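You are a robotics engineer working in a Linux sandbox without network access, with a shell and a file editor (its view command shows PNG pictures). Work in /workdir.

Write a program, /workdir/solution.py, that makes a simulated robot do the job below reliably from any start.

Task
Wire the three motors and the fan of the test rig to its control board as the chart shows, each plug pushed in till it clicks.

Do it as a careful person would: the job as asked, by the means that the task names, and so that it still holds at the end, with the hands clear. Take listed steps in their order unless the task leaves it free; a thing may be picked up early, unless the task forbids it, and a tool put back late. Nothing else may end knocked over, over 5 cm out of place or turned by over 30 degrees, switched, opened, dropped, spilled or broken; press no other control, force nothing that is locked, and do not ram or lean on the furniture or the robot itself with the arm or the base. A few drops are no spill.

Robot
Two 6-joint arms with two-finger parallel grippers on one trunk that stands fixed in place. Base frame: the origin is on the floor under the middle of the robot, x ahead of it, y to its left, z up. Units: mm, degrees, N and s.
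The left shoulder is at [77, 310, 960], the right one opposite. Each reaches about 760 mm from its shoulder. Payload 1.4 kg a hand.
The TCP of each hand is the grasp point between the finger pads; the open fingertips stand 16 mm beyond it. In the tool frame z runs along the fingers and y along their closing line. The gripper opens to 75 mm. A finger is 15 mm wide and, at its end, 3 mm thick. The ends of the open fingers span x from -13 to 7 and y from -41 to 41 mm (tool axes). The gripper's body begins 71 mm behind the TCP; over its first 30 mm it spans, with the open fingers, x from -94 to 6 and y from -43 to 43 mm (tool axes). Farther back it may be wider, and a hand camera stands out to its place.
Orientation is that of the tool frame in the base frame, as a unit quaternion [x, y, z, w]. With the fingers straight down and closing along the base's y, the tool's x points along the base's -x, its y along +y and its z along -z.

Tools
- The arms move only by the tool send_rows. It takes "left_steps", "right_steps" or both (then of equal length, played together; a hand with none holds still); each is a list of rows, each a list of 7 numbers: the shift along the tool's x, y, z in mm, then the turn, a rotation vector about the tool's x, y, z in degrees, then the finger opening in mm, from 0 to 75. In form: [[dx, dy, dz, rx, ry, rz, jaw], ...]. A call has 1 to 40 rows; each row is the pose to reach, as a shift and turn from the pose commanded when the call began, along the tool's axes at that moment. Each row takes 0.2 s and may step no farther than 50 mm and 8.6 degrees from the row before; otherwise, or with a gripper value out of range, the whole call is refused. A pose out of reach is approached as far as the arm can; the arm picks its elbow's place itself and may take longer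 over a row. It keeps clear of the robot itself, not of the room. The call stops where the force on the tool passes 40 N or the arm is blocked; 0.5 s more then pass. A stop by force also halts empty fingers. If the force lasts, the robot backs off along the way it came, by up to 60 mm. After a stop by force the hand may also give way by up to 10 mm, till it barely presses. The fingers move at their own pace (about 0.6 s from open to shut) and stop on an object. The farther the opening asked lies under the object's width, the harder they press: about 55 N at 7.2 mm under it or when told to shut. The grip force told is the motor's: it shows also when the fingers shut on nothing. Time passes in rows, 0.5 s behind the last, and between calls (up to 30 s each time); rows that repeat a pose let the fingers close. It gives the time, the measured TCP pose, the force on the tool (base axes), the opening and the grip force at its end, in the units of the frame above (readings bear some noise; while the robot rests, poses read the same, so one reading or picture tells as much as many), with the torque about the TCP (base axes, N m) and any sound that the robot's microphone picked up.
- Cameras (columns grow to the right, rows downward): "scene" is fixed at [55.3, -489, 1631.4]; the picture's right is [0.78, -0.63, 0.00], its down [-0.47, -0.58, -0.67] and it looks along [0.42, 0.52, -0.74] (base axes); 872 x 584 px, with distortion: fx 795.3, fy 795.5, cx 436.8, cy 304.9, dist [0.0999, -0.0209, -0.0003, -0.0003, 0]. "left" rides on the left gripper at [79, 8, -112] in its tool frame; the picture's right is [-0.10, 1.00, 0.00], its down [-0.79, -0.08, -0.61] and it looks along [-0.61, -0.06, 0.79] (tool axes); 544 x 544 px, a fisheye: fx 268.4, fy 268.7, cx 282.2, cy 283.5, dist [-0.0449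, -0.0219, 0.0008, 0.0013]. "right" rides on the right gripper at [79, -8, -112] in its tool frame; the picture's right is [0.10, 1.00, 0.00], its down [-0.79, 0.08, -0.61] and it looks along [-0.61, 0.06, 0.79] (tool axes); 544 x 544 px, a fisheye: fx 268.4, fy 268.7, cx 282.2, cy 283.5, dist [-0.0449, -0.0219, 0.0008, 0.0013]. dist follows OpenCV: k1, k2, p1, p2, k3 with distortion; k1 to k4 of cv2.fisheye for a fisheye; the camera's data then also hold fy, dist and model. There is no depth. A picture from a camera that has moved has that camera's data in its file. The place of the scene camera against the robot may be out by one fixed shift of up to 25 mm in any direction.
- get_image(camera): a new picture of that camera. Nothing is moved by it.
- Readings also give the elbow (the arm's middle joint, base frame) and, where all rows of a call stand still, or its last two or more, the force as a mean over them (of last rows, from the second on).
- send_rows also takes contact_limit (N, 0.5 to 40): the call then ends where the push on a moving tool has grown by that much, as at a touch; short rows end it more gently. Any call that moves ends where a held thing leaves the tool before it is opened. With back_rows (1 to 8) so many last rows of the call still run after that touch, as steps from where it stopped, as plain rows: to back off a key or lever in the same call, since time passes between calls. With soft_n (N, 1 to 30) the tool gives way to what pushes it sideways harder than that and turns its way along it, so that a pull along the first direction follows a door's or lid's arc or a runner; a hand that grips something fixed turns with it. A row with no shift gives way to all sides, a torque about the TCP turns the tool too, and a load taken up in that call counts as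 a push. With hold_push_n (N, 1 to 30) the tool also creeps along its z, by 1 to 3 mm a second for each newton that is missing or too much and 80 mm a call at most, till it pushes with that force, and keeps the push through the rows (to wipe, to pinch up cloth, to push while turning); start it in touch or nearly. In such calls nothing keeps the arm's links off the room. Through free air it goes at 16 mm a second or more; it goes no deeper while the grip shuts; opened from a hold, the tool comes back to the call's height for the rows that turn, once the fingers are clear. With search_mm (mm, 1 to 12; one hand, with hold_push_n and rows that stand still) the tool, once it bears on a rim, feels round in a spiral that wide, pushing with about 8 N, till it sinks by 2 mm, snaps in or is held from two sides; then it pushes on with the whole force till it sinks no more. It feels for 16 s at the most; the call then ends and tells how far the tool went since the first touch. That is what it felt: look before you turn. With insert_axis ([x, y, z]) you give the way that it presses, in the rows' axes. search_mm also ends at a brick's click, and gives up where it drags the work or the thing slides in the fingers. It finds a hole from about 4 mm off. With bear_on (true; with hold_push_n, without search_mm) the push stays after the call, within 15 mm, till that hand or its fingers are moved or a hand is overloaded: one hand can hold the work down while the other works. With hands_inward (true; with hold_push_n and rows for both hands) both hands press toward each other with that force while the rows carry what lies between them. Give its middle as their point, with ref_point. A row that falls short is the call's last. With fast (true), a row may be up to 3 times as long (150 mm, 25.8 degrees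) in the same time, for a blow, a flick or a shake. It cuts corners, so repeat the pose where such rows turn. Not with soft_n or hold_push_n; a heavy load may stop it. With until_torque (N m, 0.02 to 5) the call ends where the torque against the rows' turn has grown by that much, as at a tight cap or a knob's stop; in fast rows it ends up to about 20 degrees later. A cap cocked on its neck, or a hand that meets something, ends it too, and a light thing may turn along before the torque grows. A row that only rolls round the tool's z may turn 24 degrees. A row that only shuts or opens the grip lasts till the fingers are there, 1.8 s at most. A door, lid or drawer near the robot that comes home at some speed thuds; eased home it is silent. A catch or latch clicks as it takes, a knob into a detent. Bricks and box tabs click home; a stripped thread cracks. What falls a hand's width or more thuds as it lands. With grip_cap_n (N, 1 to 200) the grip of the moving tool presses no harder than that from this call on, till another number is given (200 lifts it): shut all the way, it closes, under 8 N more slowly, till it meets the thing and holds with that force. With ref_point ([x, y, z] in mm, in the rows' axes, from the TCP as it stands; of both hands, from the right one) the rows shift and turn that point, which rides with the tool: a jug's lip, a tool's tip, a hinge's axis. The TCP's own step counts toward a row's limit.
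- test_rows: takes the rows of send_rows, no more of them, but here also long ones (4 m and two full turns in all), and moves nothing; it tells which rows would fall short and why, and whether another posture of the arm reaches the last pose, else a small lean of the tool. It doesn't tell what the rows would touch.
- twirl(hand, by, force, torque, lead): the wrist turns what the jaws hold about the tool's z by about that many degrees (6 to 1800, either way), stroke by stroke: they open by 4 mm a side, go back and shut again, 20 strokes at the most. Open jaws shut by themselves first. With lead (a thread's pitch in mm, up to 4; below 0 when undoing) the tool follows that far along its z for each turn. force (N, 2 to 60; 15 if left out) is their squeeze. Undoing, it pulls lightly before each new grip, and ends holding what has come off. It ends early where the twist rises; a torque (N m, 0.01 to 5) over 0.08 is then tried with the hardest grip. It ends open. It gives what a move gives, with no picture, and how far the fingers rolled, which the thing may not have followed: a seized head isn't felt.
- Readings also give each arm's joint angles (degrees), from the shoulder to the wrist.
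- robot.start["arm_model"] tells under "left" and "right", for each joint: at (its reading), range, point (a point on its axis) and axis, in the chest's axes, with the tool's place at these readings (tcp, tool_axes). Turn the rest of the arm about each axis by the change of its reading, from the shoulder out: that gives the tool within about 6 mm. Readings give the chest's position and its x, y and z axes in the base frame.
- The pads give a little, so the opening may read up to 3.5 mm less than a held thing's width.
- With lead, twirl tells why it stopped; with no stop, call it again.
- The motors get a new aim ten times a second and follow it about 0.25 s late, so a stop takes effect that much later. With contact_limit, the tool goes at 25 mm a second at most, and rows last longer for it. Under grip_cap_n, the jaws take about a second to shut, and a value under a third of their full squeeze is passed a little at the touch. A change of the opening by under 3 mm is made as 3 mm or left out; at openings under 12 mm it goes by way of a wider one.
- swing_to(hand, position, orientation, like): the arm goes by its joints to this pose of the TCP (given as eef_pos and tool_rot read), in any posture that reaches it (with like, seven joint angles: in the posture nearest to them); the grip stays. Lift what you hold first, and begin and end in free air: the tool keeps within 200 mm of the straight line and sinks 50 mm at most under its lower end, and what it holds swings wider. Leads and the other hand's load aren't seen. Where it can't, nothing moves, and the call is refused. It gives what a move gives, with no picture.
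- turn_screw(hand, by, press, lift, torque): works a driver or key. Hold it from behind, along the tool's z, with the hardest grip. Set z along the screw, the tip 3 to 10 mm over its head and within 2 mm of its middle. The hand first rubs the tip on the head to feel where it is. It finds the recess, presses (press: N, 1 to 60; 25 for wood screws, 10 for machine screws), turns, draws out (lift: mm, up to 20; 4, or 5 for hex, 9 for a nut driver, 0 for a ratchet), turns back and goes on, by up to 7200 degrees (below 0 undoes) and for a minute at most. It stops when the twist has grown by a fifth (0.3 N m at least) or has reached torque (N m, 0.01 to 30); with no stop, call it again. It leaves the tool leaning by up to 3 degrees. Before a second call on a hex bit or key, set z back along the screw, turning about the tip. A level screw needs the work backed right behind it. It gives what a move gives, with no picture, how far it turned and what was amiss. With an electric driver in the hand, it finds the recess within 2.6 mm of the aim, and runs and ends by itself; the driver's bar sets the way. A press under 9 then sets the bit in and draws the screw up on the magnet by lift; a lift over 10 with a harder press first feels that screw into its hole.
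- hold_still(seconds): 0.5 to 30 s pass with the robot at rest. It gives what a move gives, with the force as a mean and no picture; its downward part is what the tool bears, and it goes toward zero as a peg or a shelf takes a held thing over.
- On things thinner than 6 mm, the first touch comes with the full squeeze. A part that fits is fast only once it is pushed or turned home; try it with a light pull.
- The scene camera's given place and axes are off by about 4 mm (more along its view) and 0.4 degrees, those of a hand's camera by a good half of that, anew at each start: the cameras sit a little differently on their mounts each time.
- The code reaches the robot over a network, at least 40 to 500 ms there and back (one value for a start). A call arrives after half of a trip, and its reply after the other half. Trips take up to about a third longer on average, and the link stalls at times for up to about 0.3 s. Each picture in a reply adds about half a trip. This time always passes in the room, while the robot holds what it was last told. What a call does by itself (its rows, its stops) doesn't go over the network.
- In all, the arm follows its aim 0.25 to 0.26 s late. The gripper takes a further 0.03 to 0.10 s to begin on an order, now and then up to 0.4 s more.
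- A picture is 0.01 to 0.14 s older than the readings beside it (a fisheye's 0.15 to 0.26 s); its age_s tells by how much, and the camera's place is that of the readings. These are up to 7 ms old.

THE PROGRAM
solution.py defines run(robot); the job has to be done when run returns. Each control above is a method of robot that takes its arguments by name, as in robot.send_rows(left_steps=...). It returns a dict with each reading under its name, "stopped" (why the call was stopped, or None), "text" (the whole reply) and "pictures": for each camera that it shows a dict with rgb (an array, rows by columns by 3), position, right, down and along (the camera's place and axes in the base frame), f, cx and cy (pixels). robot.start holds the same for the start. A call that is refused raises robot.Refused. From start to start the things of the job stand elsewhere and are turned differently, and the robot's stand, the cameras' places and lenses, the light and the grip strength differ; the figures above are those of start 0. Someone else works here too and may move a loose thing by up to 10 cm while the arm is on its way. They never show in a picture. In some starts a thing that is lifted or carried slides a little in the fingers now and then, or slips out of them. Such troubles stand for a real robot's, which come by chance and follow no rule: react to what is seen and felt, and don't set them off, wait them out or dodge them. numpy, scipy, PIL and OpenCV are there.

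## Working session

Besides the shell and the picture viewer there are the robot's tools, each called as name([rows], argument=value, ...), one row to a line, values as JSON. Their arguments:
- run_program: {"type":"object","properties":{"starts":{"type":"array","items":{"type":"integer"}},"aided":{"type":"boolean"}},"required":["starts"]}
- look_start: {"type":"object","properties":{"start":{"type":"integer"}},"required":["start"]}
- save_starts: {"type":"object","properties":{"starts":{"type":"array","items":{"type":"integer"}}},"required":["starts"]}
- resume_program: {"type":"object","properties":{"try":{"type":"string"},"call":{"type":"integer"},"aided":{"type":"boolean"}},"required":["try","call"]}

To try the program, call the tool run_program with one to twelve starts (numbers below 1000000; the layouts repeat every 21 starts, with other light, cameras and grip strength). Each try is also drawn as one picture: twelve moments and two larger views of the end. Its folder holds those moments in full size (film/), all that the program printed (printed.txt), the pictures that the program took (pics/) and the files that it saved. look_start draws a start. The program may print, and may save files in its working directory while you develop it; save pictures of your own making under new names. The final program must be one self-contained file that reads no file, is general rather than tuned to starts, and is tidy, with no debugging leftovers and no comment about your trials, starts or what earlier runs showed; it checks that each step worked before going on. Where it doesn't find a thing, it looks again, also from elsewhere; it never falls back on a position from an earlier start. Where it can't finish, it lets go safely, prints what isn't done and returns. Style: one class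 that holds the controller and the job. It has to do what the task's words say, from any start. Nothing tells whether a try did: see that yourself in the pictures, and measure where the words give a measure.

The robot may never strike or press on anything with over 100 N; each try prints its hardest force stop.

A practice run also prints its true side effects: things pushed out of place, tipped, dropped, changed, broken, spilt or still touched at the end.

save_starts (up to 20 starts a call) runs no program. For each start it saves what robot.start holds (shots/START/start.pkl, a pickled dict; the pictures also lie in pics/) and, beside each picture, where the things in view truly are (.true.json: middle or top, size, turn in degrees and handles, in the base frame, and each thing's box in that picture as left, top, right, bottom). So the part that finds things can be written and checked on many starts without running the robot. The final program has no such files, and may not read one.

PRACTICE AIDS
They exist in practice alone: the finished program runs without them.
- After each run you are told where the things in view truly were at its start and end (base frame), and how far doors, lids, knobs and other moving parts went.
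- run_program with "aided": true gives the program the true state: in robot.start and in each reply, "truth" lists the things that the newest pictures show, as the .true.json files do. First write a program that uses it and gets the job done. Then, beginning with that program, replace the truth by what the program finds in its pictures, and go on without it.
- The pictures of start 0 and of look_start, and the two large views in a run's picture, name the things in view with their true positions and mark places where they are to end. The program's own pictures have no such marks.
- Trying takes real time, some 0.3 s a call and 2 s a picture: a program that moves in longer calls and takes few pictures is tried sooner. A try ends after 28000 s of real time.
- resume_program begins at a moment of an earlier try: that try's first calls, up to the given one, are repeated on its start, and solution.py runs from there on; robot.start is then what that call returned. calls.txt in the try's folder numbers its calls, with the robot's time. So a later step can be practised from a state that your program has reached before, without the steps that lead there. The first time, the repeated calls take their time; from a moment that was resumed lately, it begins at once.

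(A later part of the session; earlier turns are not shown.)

View /workdir/runs/042_start100/film.png

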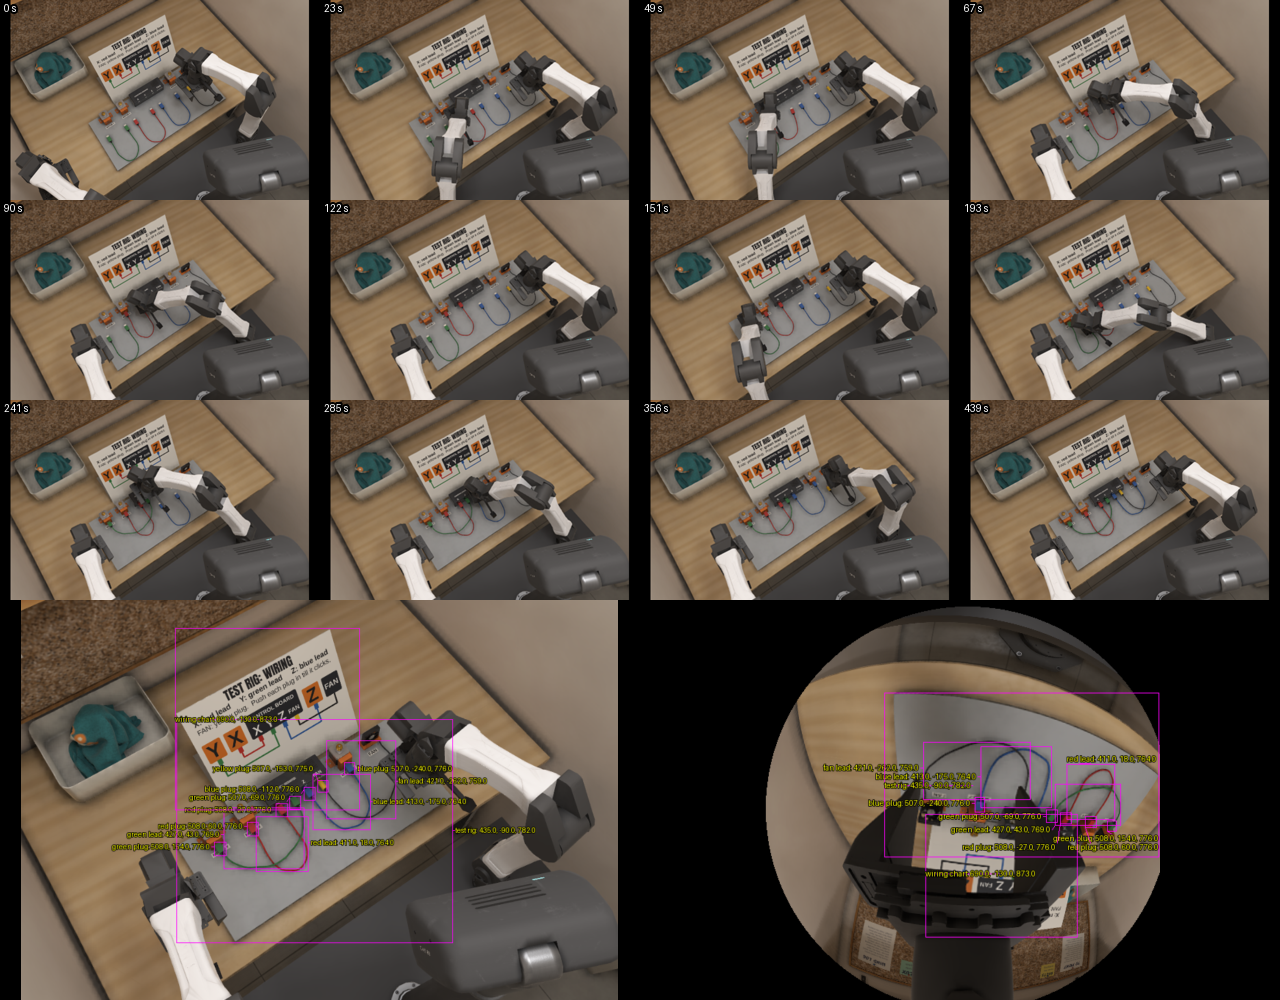

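View /workdir/view/charts.png

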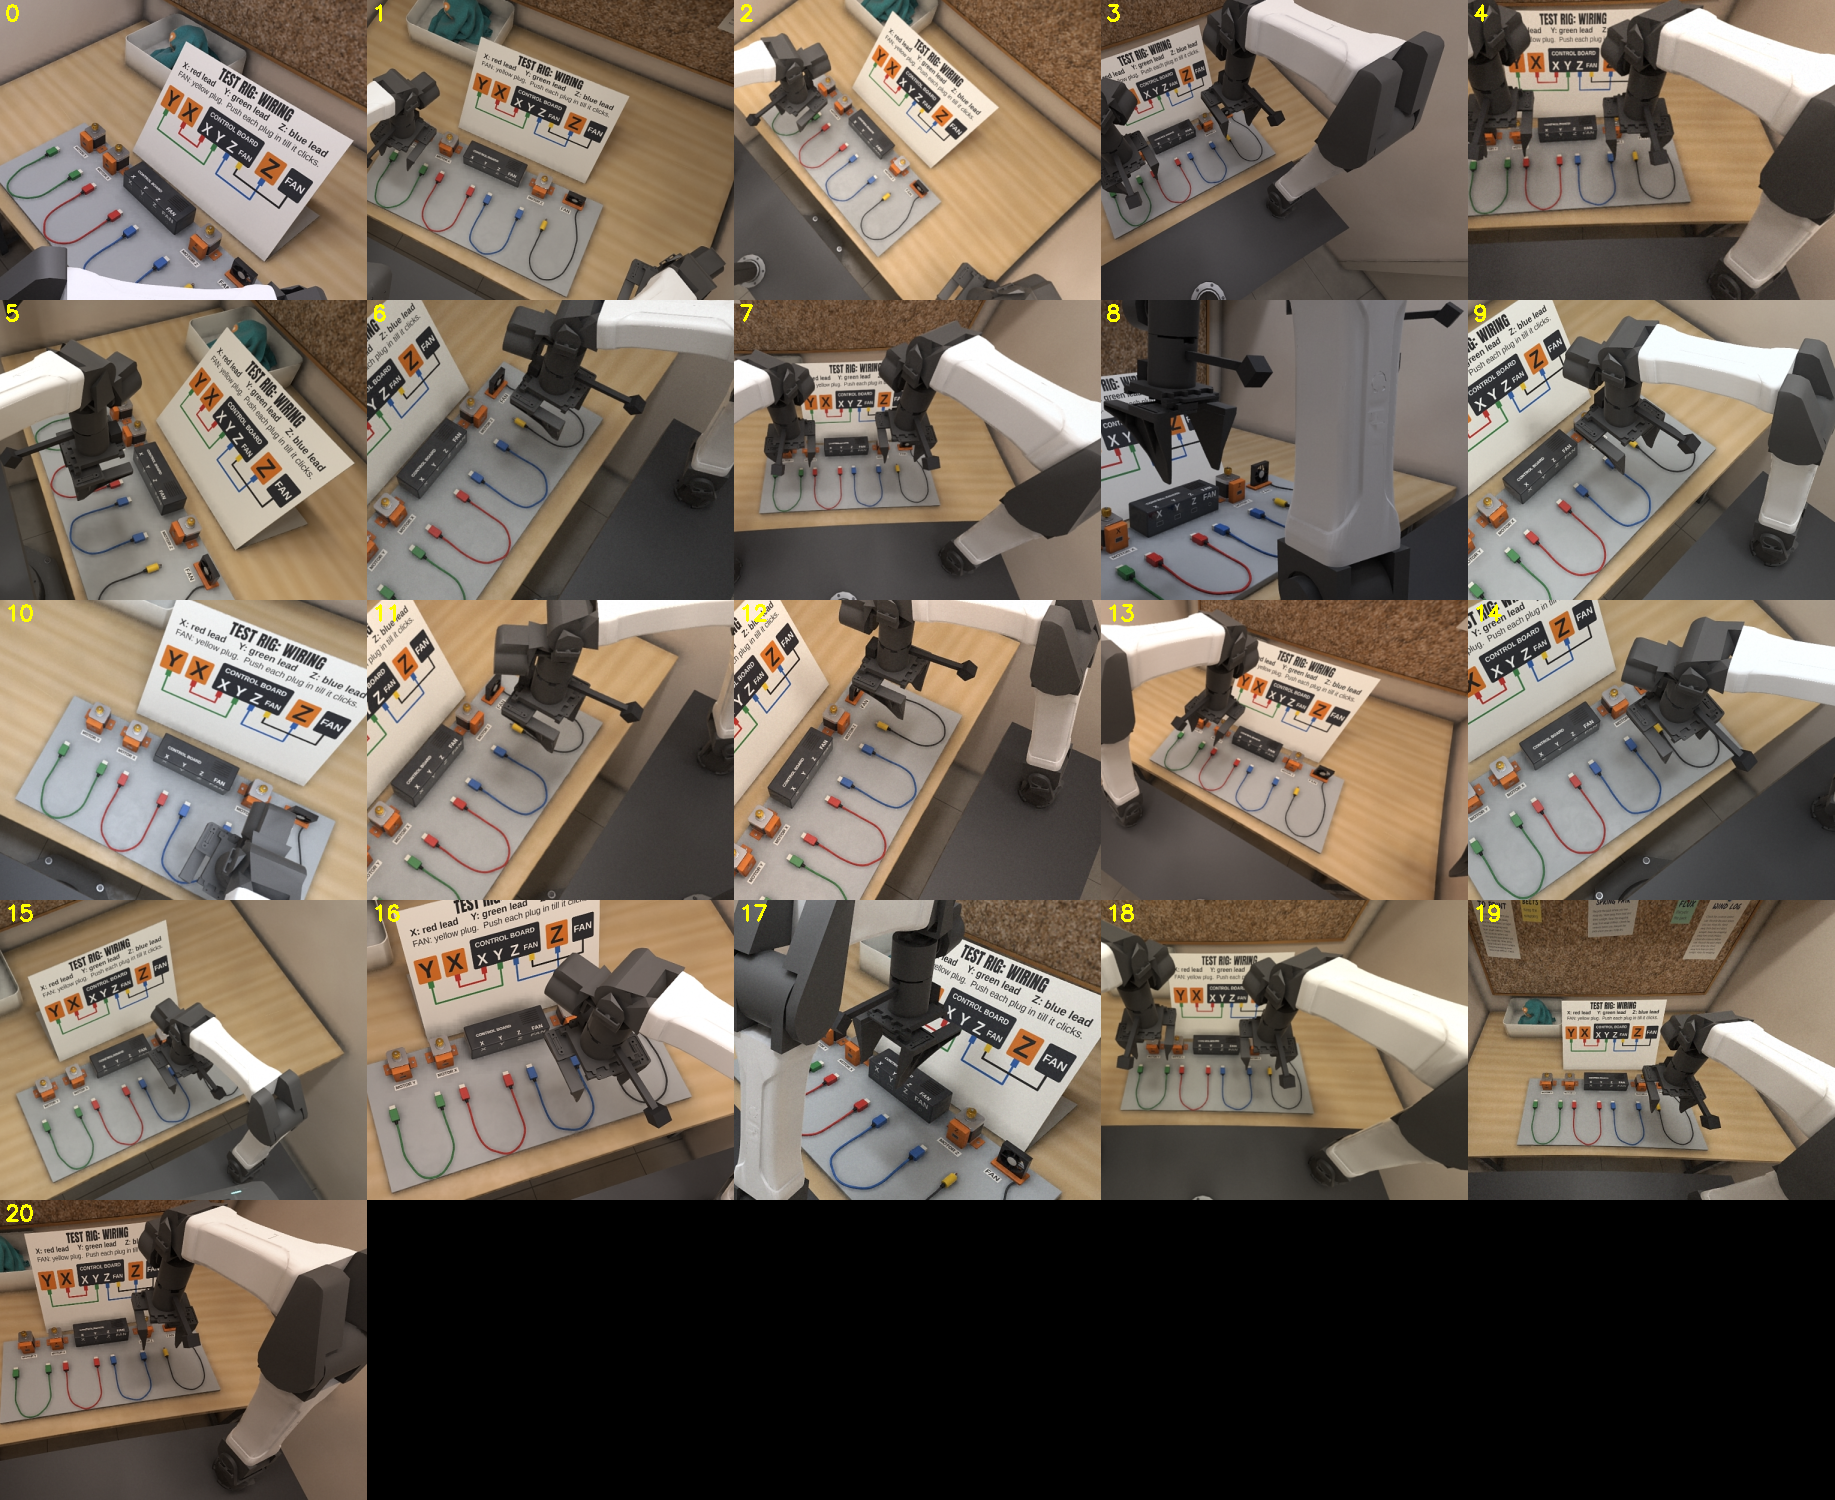

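run_program(starts=[106,107,108,109,110,111,112,113,114,115,116,117])

```text
start 106: the program ran to its end; ended at 461 s after 273 calls; force stops 0; side effects: none; picture: runs/043_start106/film.png
truly, at the start (base frame, mm): green lead middle [329.0, 246.0, 757.0]; green plug middle [424.0, 298.0, 760.0], turned -88.0 degrees; green plug middle [427.0, 198.0, 760.0], turned -88.0 degrees; red lead middle [333.0, 90.0, 757.0]; red plug middle [428.0, 143.0, 760.0], turned -88.0 degrees; red plug middle [431.0, 43.0, 760.0], turned -88.0 degrees; blue lead middle [337.0, -64.0, 757.0]; blue plug middle [433.0, -12.0, 760.0], turned -88.0 degrees; blue plug middle [435.0, -112.0, 760.0], turned -88.0 degrees; fan lead middle [381.0, -248.0, 756.0]; yellow plug middle [437.0, -187.0, 761.0], turned -89.0 degrees; test rig middle [419.0, 13.0, 782.0], turned -88.0 degrees
truly, at the end (base frame, mm): green lead middle [407.0, 146.0, 768.0]; green plug middle [485.0, 259.0, 776.0], turned -86.0 degrees; green plug middle [491.0, 37.0, 776.0], turned -92.0 degrees; red lead middle [393.0, 119.0, 763.0]; red plug middle [488.0, 165.0, 776.0], turned -89.0 degrees; red plug middle [490.0, 77.0, 776.0], turned -87.0 degrees; blue lead middle [399.0, -74.0, 764.0]; blue plug middle [491.0, -7.0, 776.0], turned -86.0 degrees; blue plug middle [496.0, -135.0, 776.0], turned -89.0 degrees; fan lead middle [410.0, -160.0, 760.0]; yellow plug middle [493.0, -48.0, 776.0], turned -88.0 degrees; test rig middle [419.0, 13.0, 782.0], turned -88.0 degrees

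start 107: the program ran to its end; ended at 373 s after 278 calls; force stops 0; side effects: none; picture: runs/043_start107/film.png
truly, at the start (base frame, mm): green lead middle [336.0, 339.0, 757.0]; green plug middle [434.0, 387.0, 760.0], turned -92.0 degrees; green plug middle [431.0, 287.0, 760.0], turned -92.0 degrees; red lead middle [332.0, 184.0, 757.0]; red plug middle [430.0, 232.0, 760.0], turned -92.0 degrees; red plug middle [427.0, 132.0, 760.0], turned -92.0 degrees; blue lead middle [328.0, 30.0, 757.0]; blue plug middle [426.0, 77.0, 760.0], turned -92.0 degrees; blue plug middle [423.0, -23.0, 760.0], turned -92.0 degrees; fan lead middle [361.0, -156.0, 756.0]; yellow plug middle [421.0, -98.0, 761.0], turned -92.0 degrees; test rig middle [413.0, 102.0, 782.0], turned -92.0 degrees
truly, at the end (base frame, mm): green lead middle [408.0, 235.0, 768.0]; green plug middle [492.0, 344.0, 776.0], turned -88.0 degrees; green plug middle [486.0, 122.0, 776.0], turned -95.0 degrees; red lead middle [393.0, 210.0, 763.0]; red plug middle [490.0, 250.0, 776.0], turned -92.0 degrees; red plug middle [488.0, 163.0, 776.0], turned -91.0 degrees; blue lead middle [390.0, 17.0, 764.0]; blue plug middle [486.0, 79.0, 776.0], turned -91.0 degrees; blue plug middle [482.0, -50.0, 776.0], turned -92.0 degrees; fan lead middle [395.0, -69.0, 760.0]; yellow plug middle [485.0, 37.0, 776.0], turned -92.0 degrees; test rig middle [414.0, 102.0, 782.0], turned -92.0 degrees

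start 108: the program ran to its end; ended at 435 s after 274 calls; force stops 0; side effects: none; picture: runs/043_start108/film.png
truly, at the start (base frame, mm): green lead middle [301.0, 95.0, 757.0]; green plug middle [398.0, 145.0, 760.0], turned -90.0 degrees; green plug middle [398.0, 45.0, 760.0], turned -90.0 degrees; red lead middle [301.0, -60.0, 757.0]; red plug middle [397.0, -10.0, 760.0], turned -90.0 degrees; red plug middle [397.0, -110.0, 760.0], turned -90.0 degrees; blue lead middle [301.0, -215.0, 757.0]; blue plug middle [397.0, -165.0, 760.0], turned -90.0 degrees; blue plug middle [397.0, -265.0, 760.0], turned -90.0 degrees; fan lead middle [339.0, -400.0, 756.0]; yellow plug middle [398.0, -340.0, 761.0], turned -90.0 degrees; test rig middle [384.0, -140.0, 782.0], turned -90.0 degrees; wiring chart middle [650.0, -176.0, 873.0], turned -89.0 degrees
truly, at the end (base frame, mm): green lead middle [376.0, -8.0, 768.0]; green plug middle [457.0, 104.0, 776.0], turned -86.0 degrees; green plug middle [457.0, -119.0, 776.0], turned -92.0 degrees; red lead middle [361.0, -33.0, 764.0]; red plug middle [458.0, 10.0, 776.0], turned -91.0 degrees; red plug middle [457.0, -78.0, 776.0], turned -89.0 degrees; blue lead middle [363.0, -225.0, 764.0]; blue plug middle [457.0, -162.0, 776.0], turned -89.0 degrees; blue plug middle [456.0, -290.0, 776.0], turned -92.0 degrees; fan lead middle [371.0, -312.0, 760.0]; yellow plug middle [458.0, -203.0, 776.0], turned -90.0 degrees; test rig middle [385.0, -140.0, 782.0], turned -90.0 degrees; wiring chart middle [650.0, -176.0, 873.0], turned -89.0 degrees

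start 109: the program ran to its end; ended at 405 s after 274 calls; force stops 0; side effects: none; picture: runs/043_start109/film.png
truly, at the start (base frame, mm): green lead middle [328.0, 237.0, 757.0]; green plug middle [423.0, 291.0, 760.0], turned -88.0 degrees; green plug middle [426.0, 191.0, 760.0], turned -88.0 degrees; red lead middle [333.0, 82.0, 757.0]; red plug middle [428.0, 136.0, 760.0], turned -88.0 degrees; red plug middle [431.0, 36.0, 760.0], turned -88.0 degrees; blue lead middle [338.0, -72.0, 757.0]; blue plug middle [433.0, -19.0, 760.0], turned -88.0 degrees; blue plug middle [436.0, -119.0, 760.0], turned -88.0 degrees; fan lead middle [383.0, -256.0, 756.0]; yellow plug middle [439.0, -194.0, 761.0], turned -88.0 degrees; test rig middle [419.0, 5.0, 782.0], turned -88.0 degrees; wiring chart middle [701.0, -17.0, 873.0], turned -91.0 degrees
truly, at the end (base frame, mm): green lead middle [407.0, 138.0, 769.0]; green plug middle [484.0, 252.0, 776.0], turned -86.0 degrees; green plug middle [491.0, 29.0, 776.0], turned -90.0 degrees; red lead middle [392.0, 111.0, 764.0]; red plug middle [487.0, 158.0, 776.0], turned -89.0 degrees; red plug middle [490.0, 70.0, 776.0], turned -87.0 degrees; blue lead middle [401.0, -80.0, 764.0]; blue plug middle [493.0, -13.0, 776.0], turned -87.0 degrees; blue plug middle [497.0, -142.0, 776.0], turned -89.0 degrees; fan lead middle [411.0, -168.0, 760.0]; yellow plug middle [494.0, -55.0, 776.0], turned -89.0 degrees; test rig middle [420.0, 5.0, 782.0], turned -88.0 degrees

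start 110: the program ran to its end; ended at 415 s after 277 calls; force stops 0; side effects: none; picture: runs/043_start110/film.png
truly, at the start (base frame, mm): green lead middle [317.0, 142.0, 757.0]; green plug middle [413.0, 192.0, 760.0], turned -90.0 degrees; green plug middle [414.0, 92.0, 760.0], turned -90.0 degrees; red lead middle [317.0, -13.0, 757.0]; red plug middle [414.0, 37.0, 760.0], turned -90.0 degrees; red plug middle [414.0, -63.0, 760.0], turned -90.0 degrees; blue lead middle [318.0, -168.0, 757.0]; blue plug middle [415.0, -118.0, 760.0], turned -90.0 degrees; blue plug middle [415.0, -218.0, 760.0], turned -90.0 degrees; fan lead middle [357.0, -352.0, 756.0]; yellow plug middle [415.0, -293.0, 761.0], turned -90.0 degrees; test rig middle [402.0, -93.0, 782.0], turned -90.0 degrees; wiring chart middle [700.0, -99.0, 873.0], turned -89.0 degrees
truly, at the end (base frame, mm): green lead middle [393.0, 40.0, 769.0]; green plug middle [474.0, 152.0, 776.0], turned -87.0 degrees; green plug middle [474.0, -71.0, 776.0], turned -93.0 degrees; red lead middle [378.0, 15.0, 764.0]; red plug middle [474.0, 58.0, 776.0], turned -91.0 degrees; red plug middle [474.0, -30.0, 776.0], turned -90.0 degrees; blue lead middle [380.0, -178.0, 764.0]; blue plug middle [475.0, -114.0, 776.0], turned -88.0 degrees; blue plug middle [475.0, -242.0, 776.0], turned -91.0 degrees; fan lead middle [389.0, -264.0, 760.0]; yellow plug middle [475.0, -155.0, 776.0], turned -90.0 degrees; test rig middle [402.0, -93.0, 782.0], turned -90.0 degrees

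start 111: the program ran to its end; ended at 348 s after 279 calls; force stops 0; side effects: none; picture: runs/043_start111/film.png
truly, at the start (base frame, mm): green lead middle [351.0, 145.0, 757.0]; green plug middle [448.0, 195.0, 760.0], turned -90.0 degrees; green plug middle [448.0, 95.0, 760.0], turned -90.0 degrees; red lead middle [351.0, -10.0, 757.0]; red plug middle [448.0, 40.0, 760.0], turned -90.0 degrees; red plug middle [447.0, -60.0, 760.0], turned -90.0 degrees; blue lead middle [351.0, -165.0, 757.0]; blue plug middle [447.0, -115.0, 760.0], turned -90.0 degrees; blue plug middle [447.0, -215.0, 760.0], turned -90.0 degrees; fan lead middle [389.0, -350.0, 756.0]; yellow plug middle [448.0, -290.0, 761.0], turned -90.0 degrees; test rig middle [434.0, -90.0, 782.0], turned -90.0 degrees; wiring chart middle [699.0, -95.0, 873.0], turned -91.0 degrees
truly, at the end (base frame, mm): green lead middle [426.0, 43.0, 768.0]; green plug middle [507.0, 154.0, 776.0], turned -87.0 degrees; green plug middle [507.0, -68.0, 776.0], turned -94.0 degrees; red lead middle [411.0, 17.0, 764.0]; red plug middle [508.0, 60.0, 776.0], turned -91.0 degrees; red plug middle [508.0, -27.0, 776.0], turned -90.0 degrees; blue lead middle [413.0, -175.0, 764.0]; blue plug middle [508.0, -111.0, 776.0], turned -89.0 degrees; blue plug middle [507.0, -240.0, 776.0], turned -92.0 degrees; fan lead middle [421.0, -262.0, 760.0]; yellow plug middle [508.0, -153.0, 776.0], turned -90.0 degrees; test rig middle [435.0, -90.0, 782.0], turned -90.0 degrees

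start 112: the program ran to its end; ended at 357 s after 271 calls; force stops 0; side effects: none; picture: runs/043_start112/film.png
truly, at the start (base frame, mm): green lead middle [301.0, 195.0, 757.0]; green plug middle [398.0, 245.0, 760.0], turned -90.0 degrees; green plug middle [398.0, 145.0, 760.0], turned -90.0 degrees; red lead middle [301.0, 40.0, 757.0]; red plug middle [398.0, 90.0, 760.0], turned -90.0 degrees; red plug middle [397.0, -10.0, 760.0], turned -90.0 degrees; blue lead middle [301.0, -115.0, 757.0]; blue plug middle [397.0, -65.0, 760.0], turned -90.0 degrees; blue plug middle [397.0, -165.0, 760.0], turned -90.0 degrees; fan lead middle [339.0, -300.0, 756.0]; yellow plug middle [398.0, -240.0, 761.0], turned -90.0 degrees; test rig middle [384.0, -40.0, 782.0], turned -90.0 degrees; wiring chart middle [640.0, -80.0, 873.0], turned -90.0 degrees
truly, at the end (base frame, mm): green lead middle [376.0, 93.0, 768.0]; green plug middle [457.0, 204.0, 776.0], turned -87.0 degrees; green plug middle [457.0, -18.0, 776.0], turned -94.0 degrees; red lead middle [361.0, 67.0, 763.0]; red plug middle [458.0, 110.0, 776.0], turned -90.0 degrees; red plug middle [456.0, 22.0, 776.0], turned -89.0 degrees; blue lead middle [363.0, -125.0, 764.0]; blue plug middle [457.0, -61.0, 776.0], turned -89.0 degrees; blue plug middle [457.0, -190.0, 776.0], turned -90.0 degrees; fan lead middle [371.0, -212.0, 760.0]; yellow plug middle [458.0, -103.0, 776.0], turned -90.0 degrees; test rig middle [385.0, -40.0, 782.0], turned -90.0 degrees; wiring chart middle [640.0, -80.0, 873.0], turned -90.0 degrees

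start 113: the program ran to its end; ended at 372 s after 282 calls; force stops 0; side effects: none; picture: runs/043_start113/film.png
truly, at the start (base frame, mm): green lead middle [379.0, 286.0, 757.0]; green plug middle [476.0, 336.0, 760.0], turned -90.0 degrees; green plug middle [476.0, 236.0, 760.0], turned -90.0 degrees; red lead middle [380.0, 131.0, 757.0]; red plug middle [477.0, 181.0, 760.0], turned -90.0 degrees; red plug middle [477.0, 81.0, 760.0], turned -90.0 degrees; blue lead middle [382.0, -24.0, 757.0]; blue plug middle [478.0, 26.0, 760.0], turned -90.0 degrees; blue plug middle [479.0, -74.0, 760.0], turned -90.0 degrees; fan lead middle [421.0, -209.0, 756.0]; yellow plug middle [479.0, -149.0, 761.0], turned -90.0 degrees
truly, at the end (base frame, mm): green lead middle [455.0, 183.0, 768.0]; green plug middle [535.0, 296.0, 776.0], turned -86.0 degrees; green plug middle [538.0, 73.0, 776.0], turned -92.0 degrees; red lead middle [441.0, 157.0, 763.0]; red plug middle [537.0, 202.0, 776.0], turned -91.0 degrees; red plug middle [537.0, 115.0, 776.0], turned -89.0 degrees; blue lead middle [444.0, -34.0, 764.0]; blue plug middle [538.0, 30.0, 776.0], turned -89.0 degrees; blue plug middle [539.0, -98.0, 776.0], turned -91.0 degrees; fan lead middle [452.0, -121.0, 760.0]; yellow plug middle [538.0, -11.0, 776.0], turned -89.0 degrees; test rig middle [465.0, 51.0, 782.0], turned -90.0 degrees

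start 114: the program ran to its end; ended at 316 s after 267 calls; force stops 0; side effects: none; picture: runs/043_start114/film.png
truly, at the start (base frame, mm): green lead middle [327.0, 85.0, 757.0]; green plug middle [422.0, 137.0, 760.0], turned -89.0 degrees; green plug middle [425.0, 37.0, 760.0], turned -89.0 degrees; red lead middle [331.0, -71.0, 757.0]; red plug middle [426.0, -18.0, 760.0], turned -89.0 degrees; red plug middle [429.0, -118.0, 760.0], turned -89.0 degrees; blue lead middle [335.0, -225.0, 757.0]; blue plug middle [430.0, -173.0, 760.0], turned -89.0 degrees; blue plug middle [433.0, -273.0, 760.0], turned -89.0 degrees; fan lead middle [378.0, -409.0, 756.0]; yellow plug middle [435.0, -348.0, 761.0], turned -89.0 degrees; test rig middle [417.0, -148.0, 782.0], turned -89.0 degrees; wiring chart middle [700.0, -176.0, 873.0], turned -91.0 degrees
truly, at the end (base frame, mm): green lead middle [406.0, -16.0, 769.0]; green plug middle [483.0, 98.0, 776.0], turned -86.0 degrees; green plug middle [489.0, -125.0, 776.0], turned -91.0 degrees; red lead middle [390.0, -42.0, 764.0]; red plug middle [486.0, 4.0, 776.0], turned -89.0 degrees; red plug middle [488.0, -83.0, 776.0], turned -88.0 degrees; blue lead middle [397.0, -234.0, 764.0]; blue plug middle [490.0, -168.0, 776.0], turned -87.0 degrees; blue plug middle [493.0, -296.0, 776.0], turned -89.0 degrees; fan lead middle [407.0, -321.0, 760.0]; yellow plug middle [491.0, -209.0, 776.0], turned -89.0 degrees; test rig middle [417.0, -148.0, 782.0], turned -89.0 degrees; wiring chart middle [700.0, -176.0, 873.0], turned -91.0 degrees

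start 115: the program ran to its end; ended at 349 s after 273 calls; force stops 0; side effects: none; picture: runs/043_start115/film.png
truly, at the start (base frame, mm): green lead middle [336.0, 45.0, 757.0]; green plug middle [435.0, 92.0, 760.0], turned -92.0 degrees; green plug middle [431.0, -8.0, 760.0], turned -92.0 degrees; red lead middle [331.0, -110.0, 757.0]; red plug middle [430.0, -63.0, 760.0], turned -92.0 degrees; red plug middle [427.0, -163.0, 760.0], turned -92.0 degrees; blue lead middle [327.0, -264.0, 757.0]; blue plug middle [425.0, -218.0, 760.0], turned -92.0 degrees; blue plug middle [422.0, -318.0, 760.0], turned -92.0 degrees; fan lead middle [360.0, -450.0, 756.0]; yellow plug middle [420.0, -393.0, 761.0], turned -92.0 degrees; test rig middle [413.0, -192.0, 782.0], turned -92.0 degrees; wiring chart middle [690.0, -230.0, 873.0], turned -90.0 degrees
truly, at the end (base frame, mm): green lead middle [409.0, -60.0, 769.0]; green plug middle [493.0, 50.0, 776.0], turned -89.0 degrees; green plug middle [486.0, -173.0, 776.0], turned -94.0 degrees; red lead middle [392.0, -85.0, 764.0]; red plug middle [490.0, -44.0, 776.0], turned -93.0 degrees; red plug middle [488.0, -132.0, 776.0], turned -91.0 degrees; blue lead middle [388.0, -277.0, 764.0]; blue plug middle [485.0, -216.0, 776.0], turned -91.0 degrees; blue plug middle [480.0, -344.0, 776.0], turned -93.0 degrees; fan lead middle [393.0, -363.0, 760.0]; yellow plug middle [483.0, -258.0, 776.0], turned -92.0 degrees; test rig middle [413.0, -192.0, 782.0], turned -92.0 degrees; wiring chart middle [690.0, -230.0, 873.0], turned -90.0 degrees

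start 116: the program ran to its end; ended at 421 s after 273 calls; force stops 0; side effects: none; picture: runs/043_start116/film.png
truly, at the start (base frame, mm): green lead middle [339.0, 239.0, 757.0]; green plug middle [435.0, 291.0, 760.0], turned -89.0 degrees; green plug middle [437.0, 191.0, 760.0], turned -89.0 degrees; red lead middle [342.0, 84.0, 757.0]; red plug middle [438.0, 136.0, 760.0], turned -89.0 degrees; red plug middle [440.0, 36.0, 760.0], turned -89.0 degrees; blue lead middle [345.0, -71.0, 757.0]; blue plug middle [440.0, -19.0, 760.0], turned -89.0 degrees; blue plug middle [442.0, -119.0, 760.0], turned -89.0 degrees; fan lead middle [386.0, -255.0, 756.0]; yellow plug middle [444.0, -194.0, 761.0], turned -89.0 degrees; test rig middle [427.0, 5.0, 782.0], turned -89.0 degrees; wiring chart middle [693.0, 1.0, 873.0], turned -89.0 degrees
truly, at the end (base frame, mm): green lead middle [416.0, 138.0, 768.0]; green plug middle [495.0, 251.0, 776.0], turned -85.0 degrees; green plug middle [500.0, 28.0, 776.0], turned -92.0 degrees; red lead middle [402.0, 112.0, 764.0]; red plug middle [498.0, 157.0, 776.0], turned -89.0 degrees; red plug middle [499.0, 69.0, 776.0], turned -88.0 degrees; blue lead middle [407.0, -80.0, 764.0]; blue plug middle [500.0, -15.0, 776.0], turned -88.0 degrees; blue plug middle [502.0, -143.0, 776.0], turned -91.0 degrees; fan lead middle [416.0, -166.0, 760.0]; yellow plug middle [501.0, -56.0, 776.0], turned -89.0 degrees; test rig middle [427.0, 5.0, 782.0], turned -89.0 degrees

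start 117: the program ran to its end; ended at 312 s after 268 calls; force stops 0; side effects: none; picture: runs/043_start117/film.png
truly, at the start (base frame, mm): green lead middle [320.0, 97.0, 757.0]; green plug middle [416.0, 148.0, 760.0], turned -89.0 degrees; green plug middle [417.0, 48.0, 760.0], turned -89.0 degrees; red lead middle [322.0, -59.0, 757.0]; red plug middle [418.0, -7.0, 760.0], turned -89.0 degrees; red plug middle [419.0, -107.0, 760.0], turned -89.0 degrees; blue lead middle [324.0, -213.0, 757.0]; blue plug middle [420.0, -162.0, 760.0], turned -89.0 degrees; blue plug middle [421.0, -262.0, 760.0], turned -89.0 degrees; fan lead middle [365.0, -397.0, 756.0]; yellow plug middle [423.0, -337.0, 761.0], turned -89.0 degrees; test rig middle [407.0, -137.0, 782.0], turned -89.0 degrees; wiring chart middle [699.0, -176.0, 873.0], turned -91.0 degrees
truly, at the end (base frame, mm): green lead middle [397.0, -5.0, 769.0]; green plug middle [476.0, 108.0, 776.0], turned -86.0 degrees; green plug middle [479.0, -115.0, 776.0], turned -91.0 degrees; red lead middle [381.0, -30.0, 764.0]; red plug middle [477.0, 14.0, 776.0], turned -90.0 degrees; red plug middle [478.0, -73.0, 776.0], turned -88.0 degrees; blue lead middle [386.0, -223.0, 764.0]; blue plug middle [480.0, -157.0, 776.0], turned -88.0 degrees; blue plug middle [482.0, -286.0, 776.0], turned -90.0 degrees; fan lead middle [395.0, -310.0, 760.0]; yellow plug middle [481.0, -199.0, 776.0], turned -89.0 degrees; test rig middle [407.0, -137.0, 782.0], turned -89.0 degrees; wiring chart middle [699.0, -176.0, 873.0], turned -91.0 degrees
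```

```bash
cd /workdir && for d in runs/043*; do echo "$d: [$(cat $d/printed.txt)]"; done; ls runs/043_start112/pics | tail -9; python - <<'E'
import cv2,glob,numpy as np
fs=sorted(glob.glob('runs/043_start112/pics/*.png')+glob.glob('runs/043_start112/pics/*.jpg'))[-7:]
ims=[cv2.resize(cv2.imread(f)[60:330,110:440],None,fx=1.4,fy=1.4,interpolation=cv2.INTER_CUBIC) for f in fs]
ims.append(np.zeros_like(ims[0]))
cv2.imwrite('view/end112.png',np.vstack([np.hstack(ims[:4]),np.hstack(ims[4:])]))
E
```

```text
runs/043_start106: []
runs/043_start107: []
runs/043_start108: []
runs/043_start109: []
runs/043_start110: []
runs/043_start111: []
runs/043_start112: []
runs/043_start113: []
runs/043_start114: []
runs/043_start115: []
runs/043_start116: []
runs/043_start117: []
296_right.png
298_right.json
298_right.png
302_left.json
302_left.png
304_left.json
304_left.png
306_left.json
306_left.png
```

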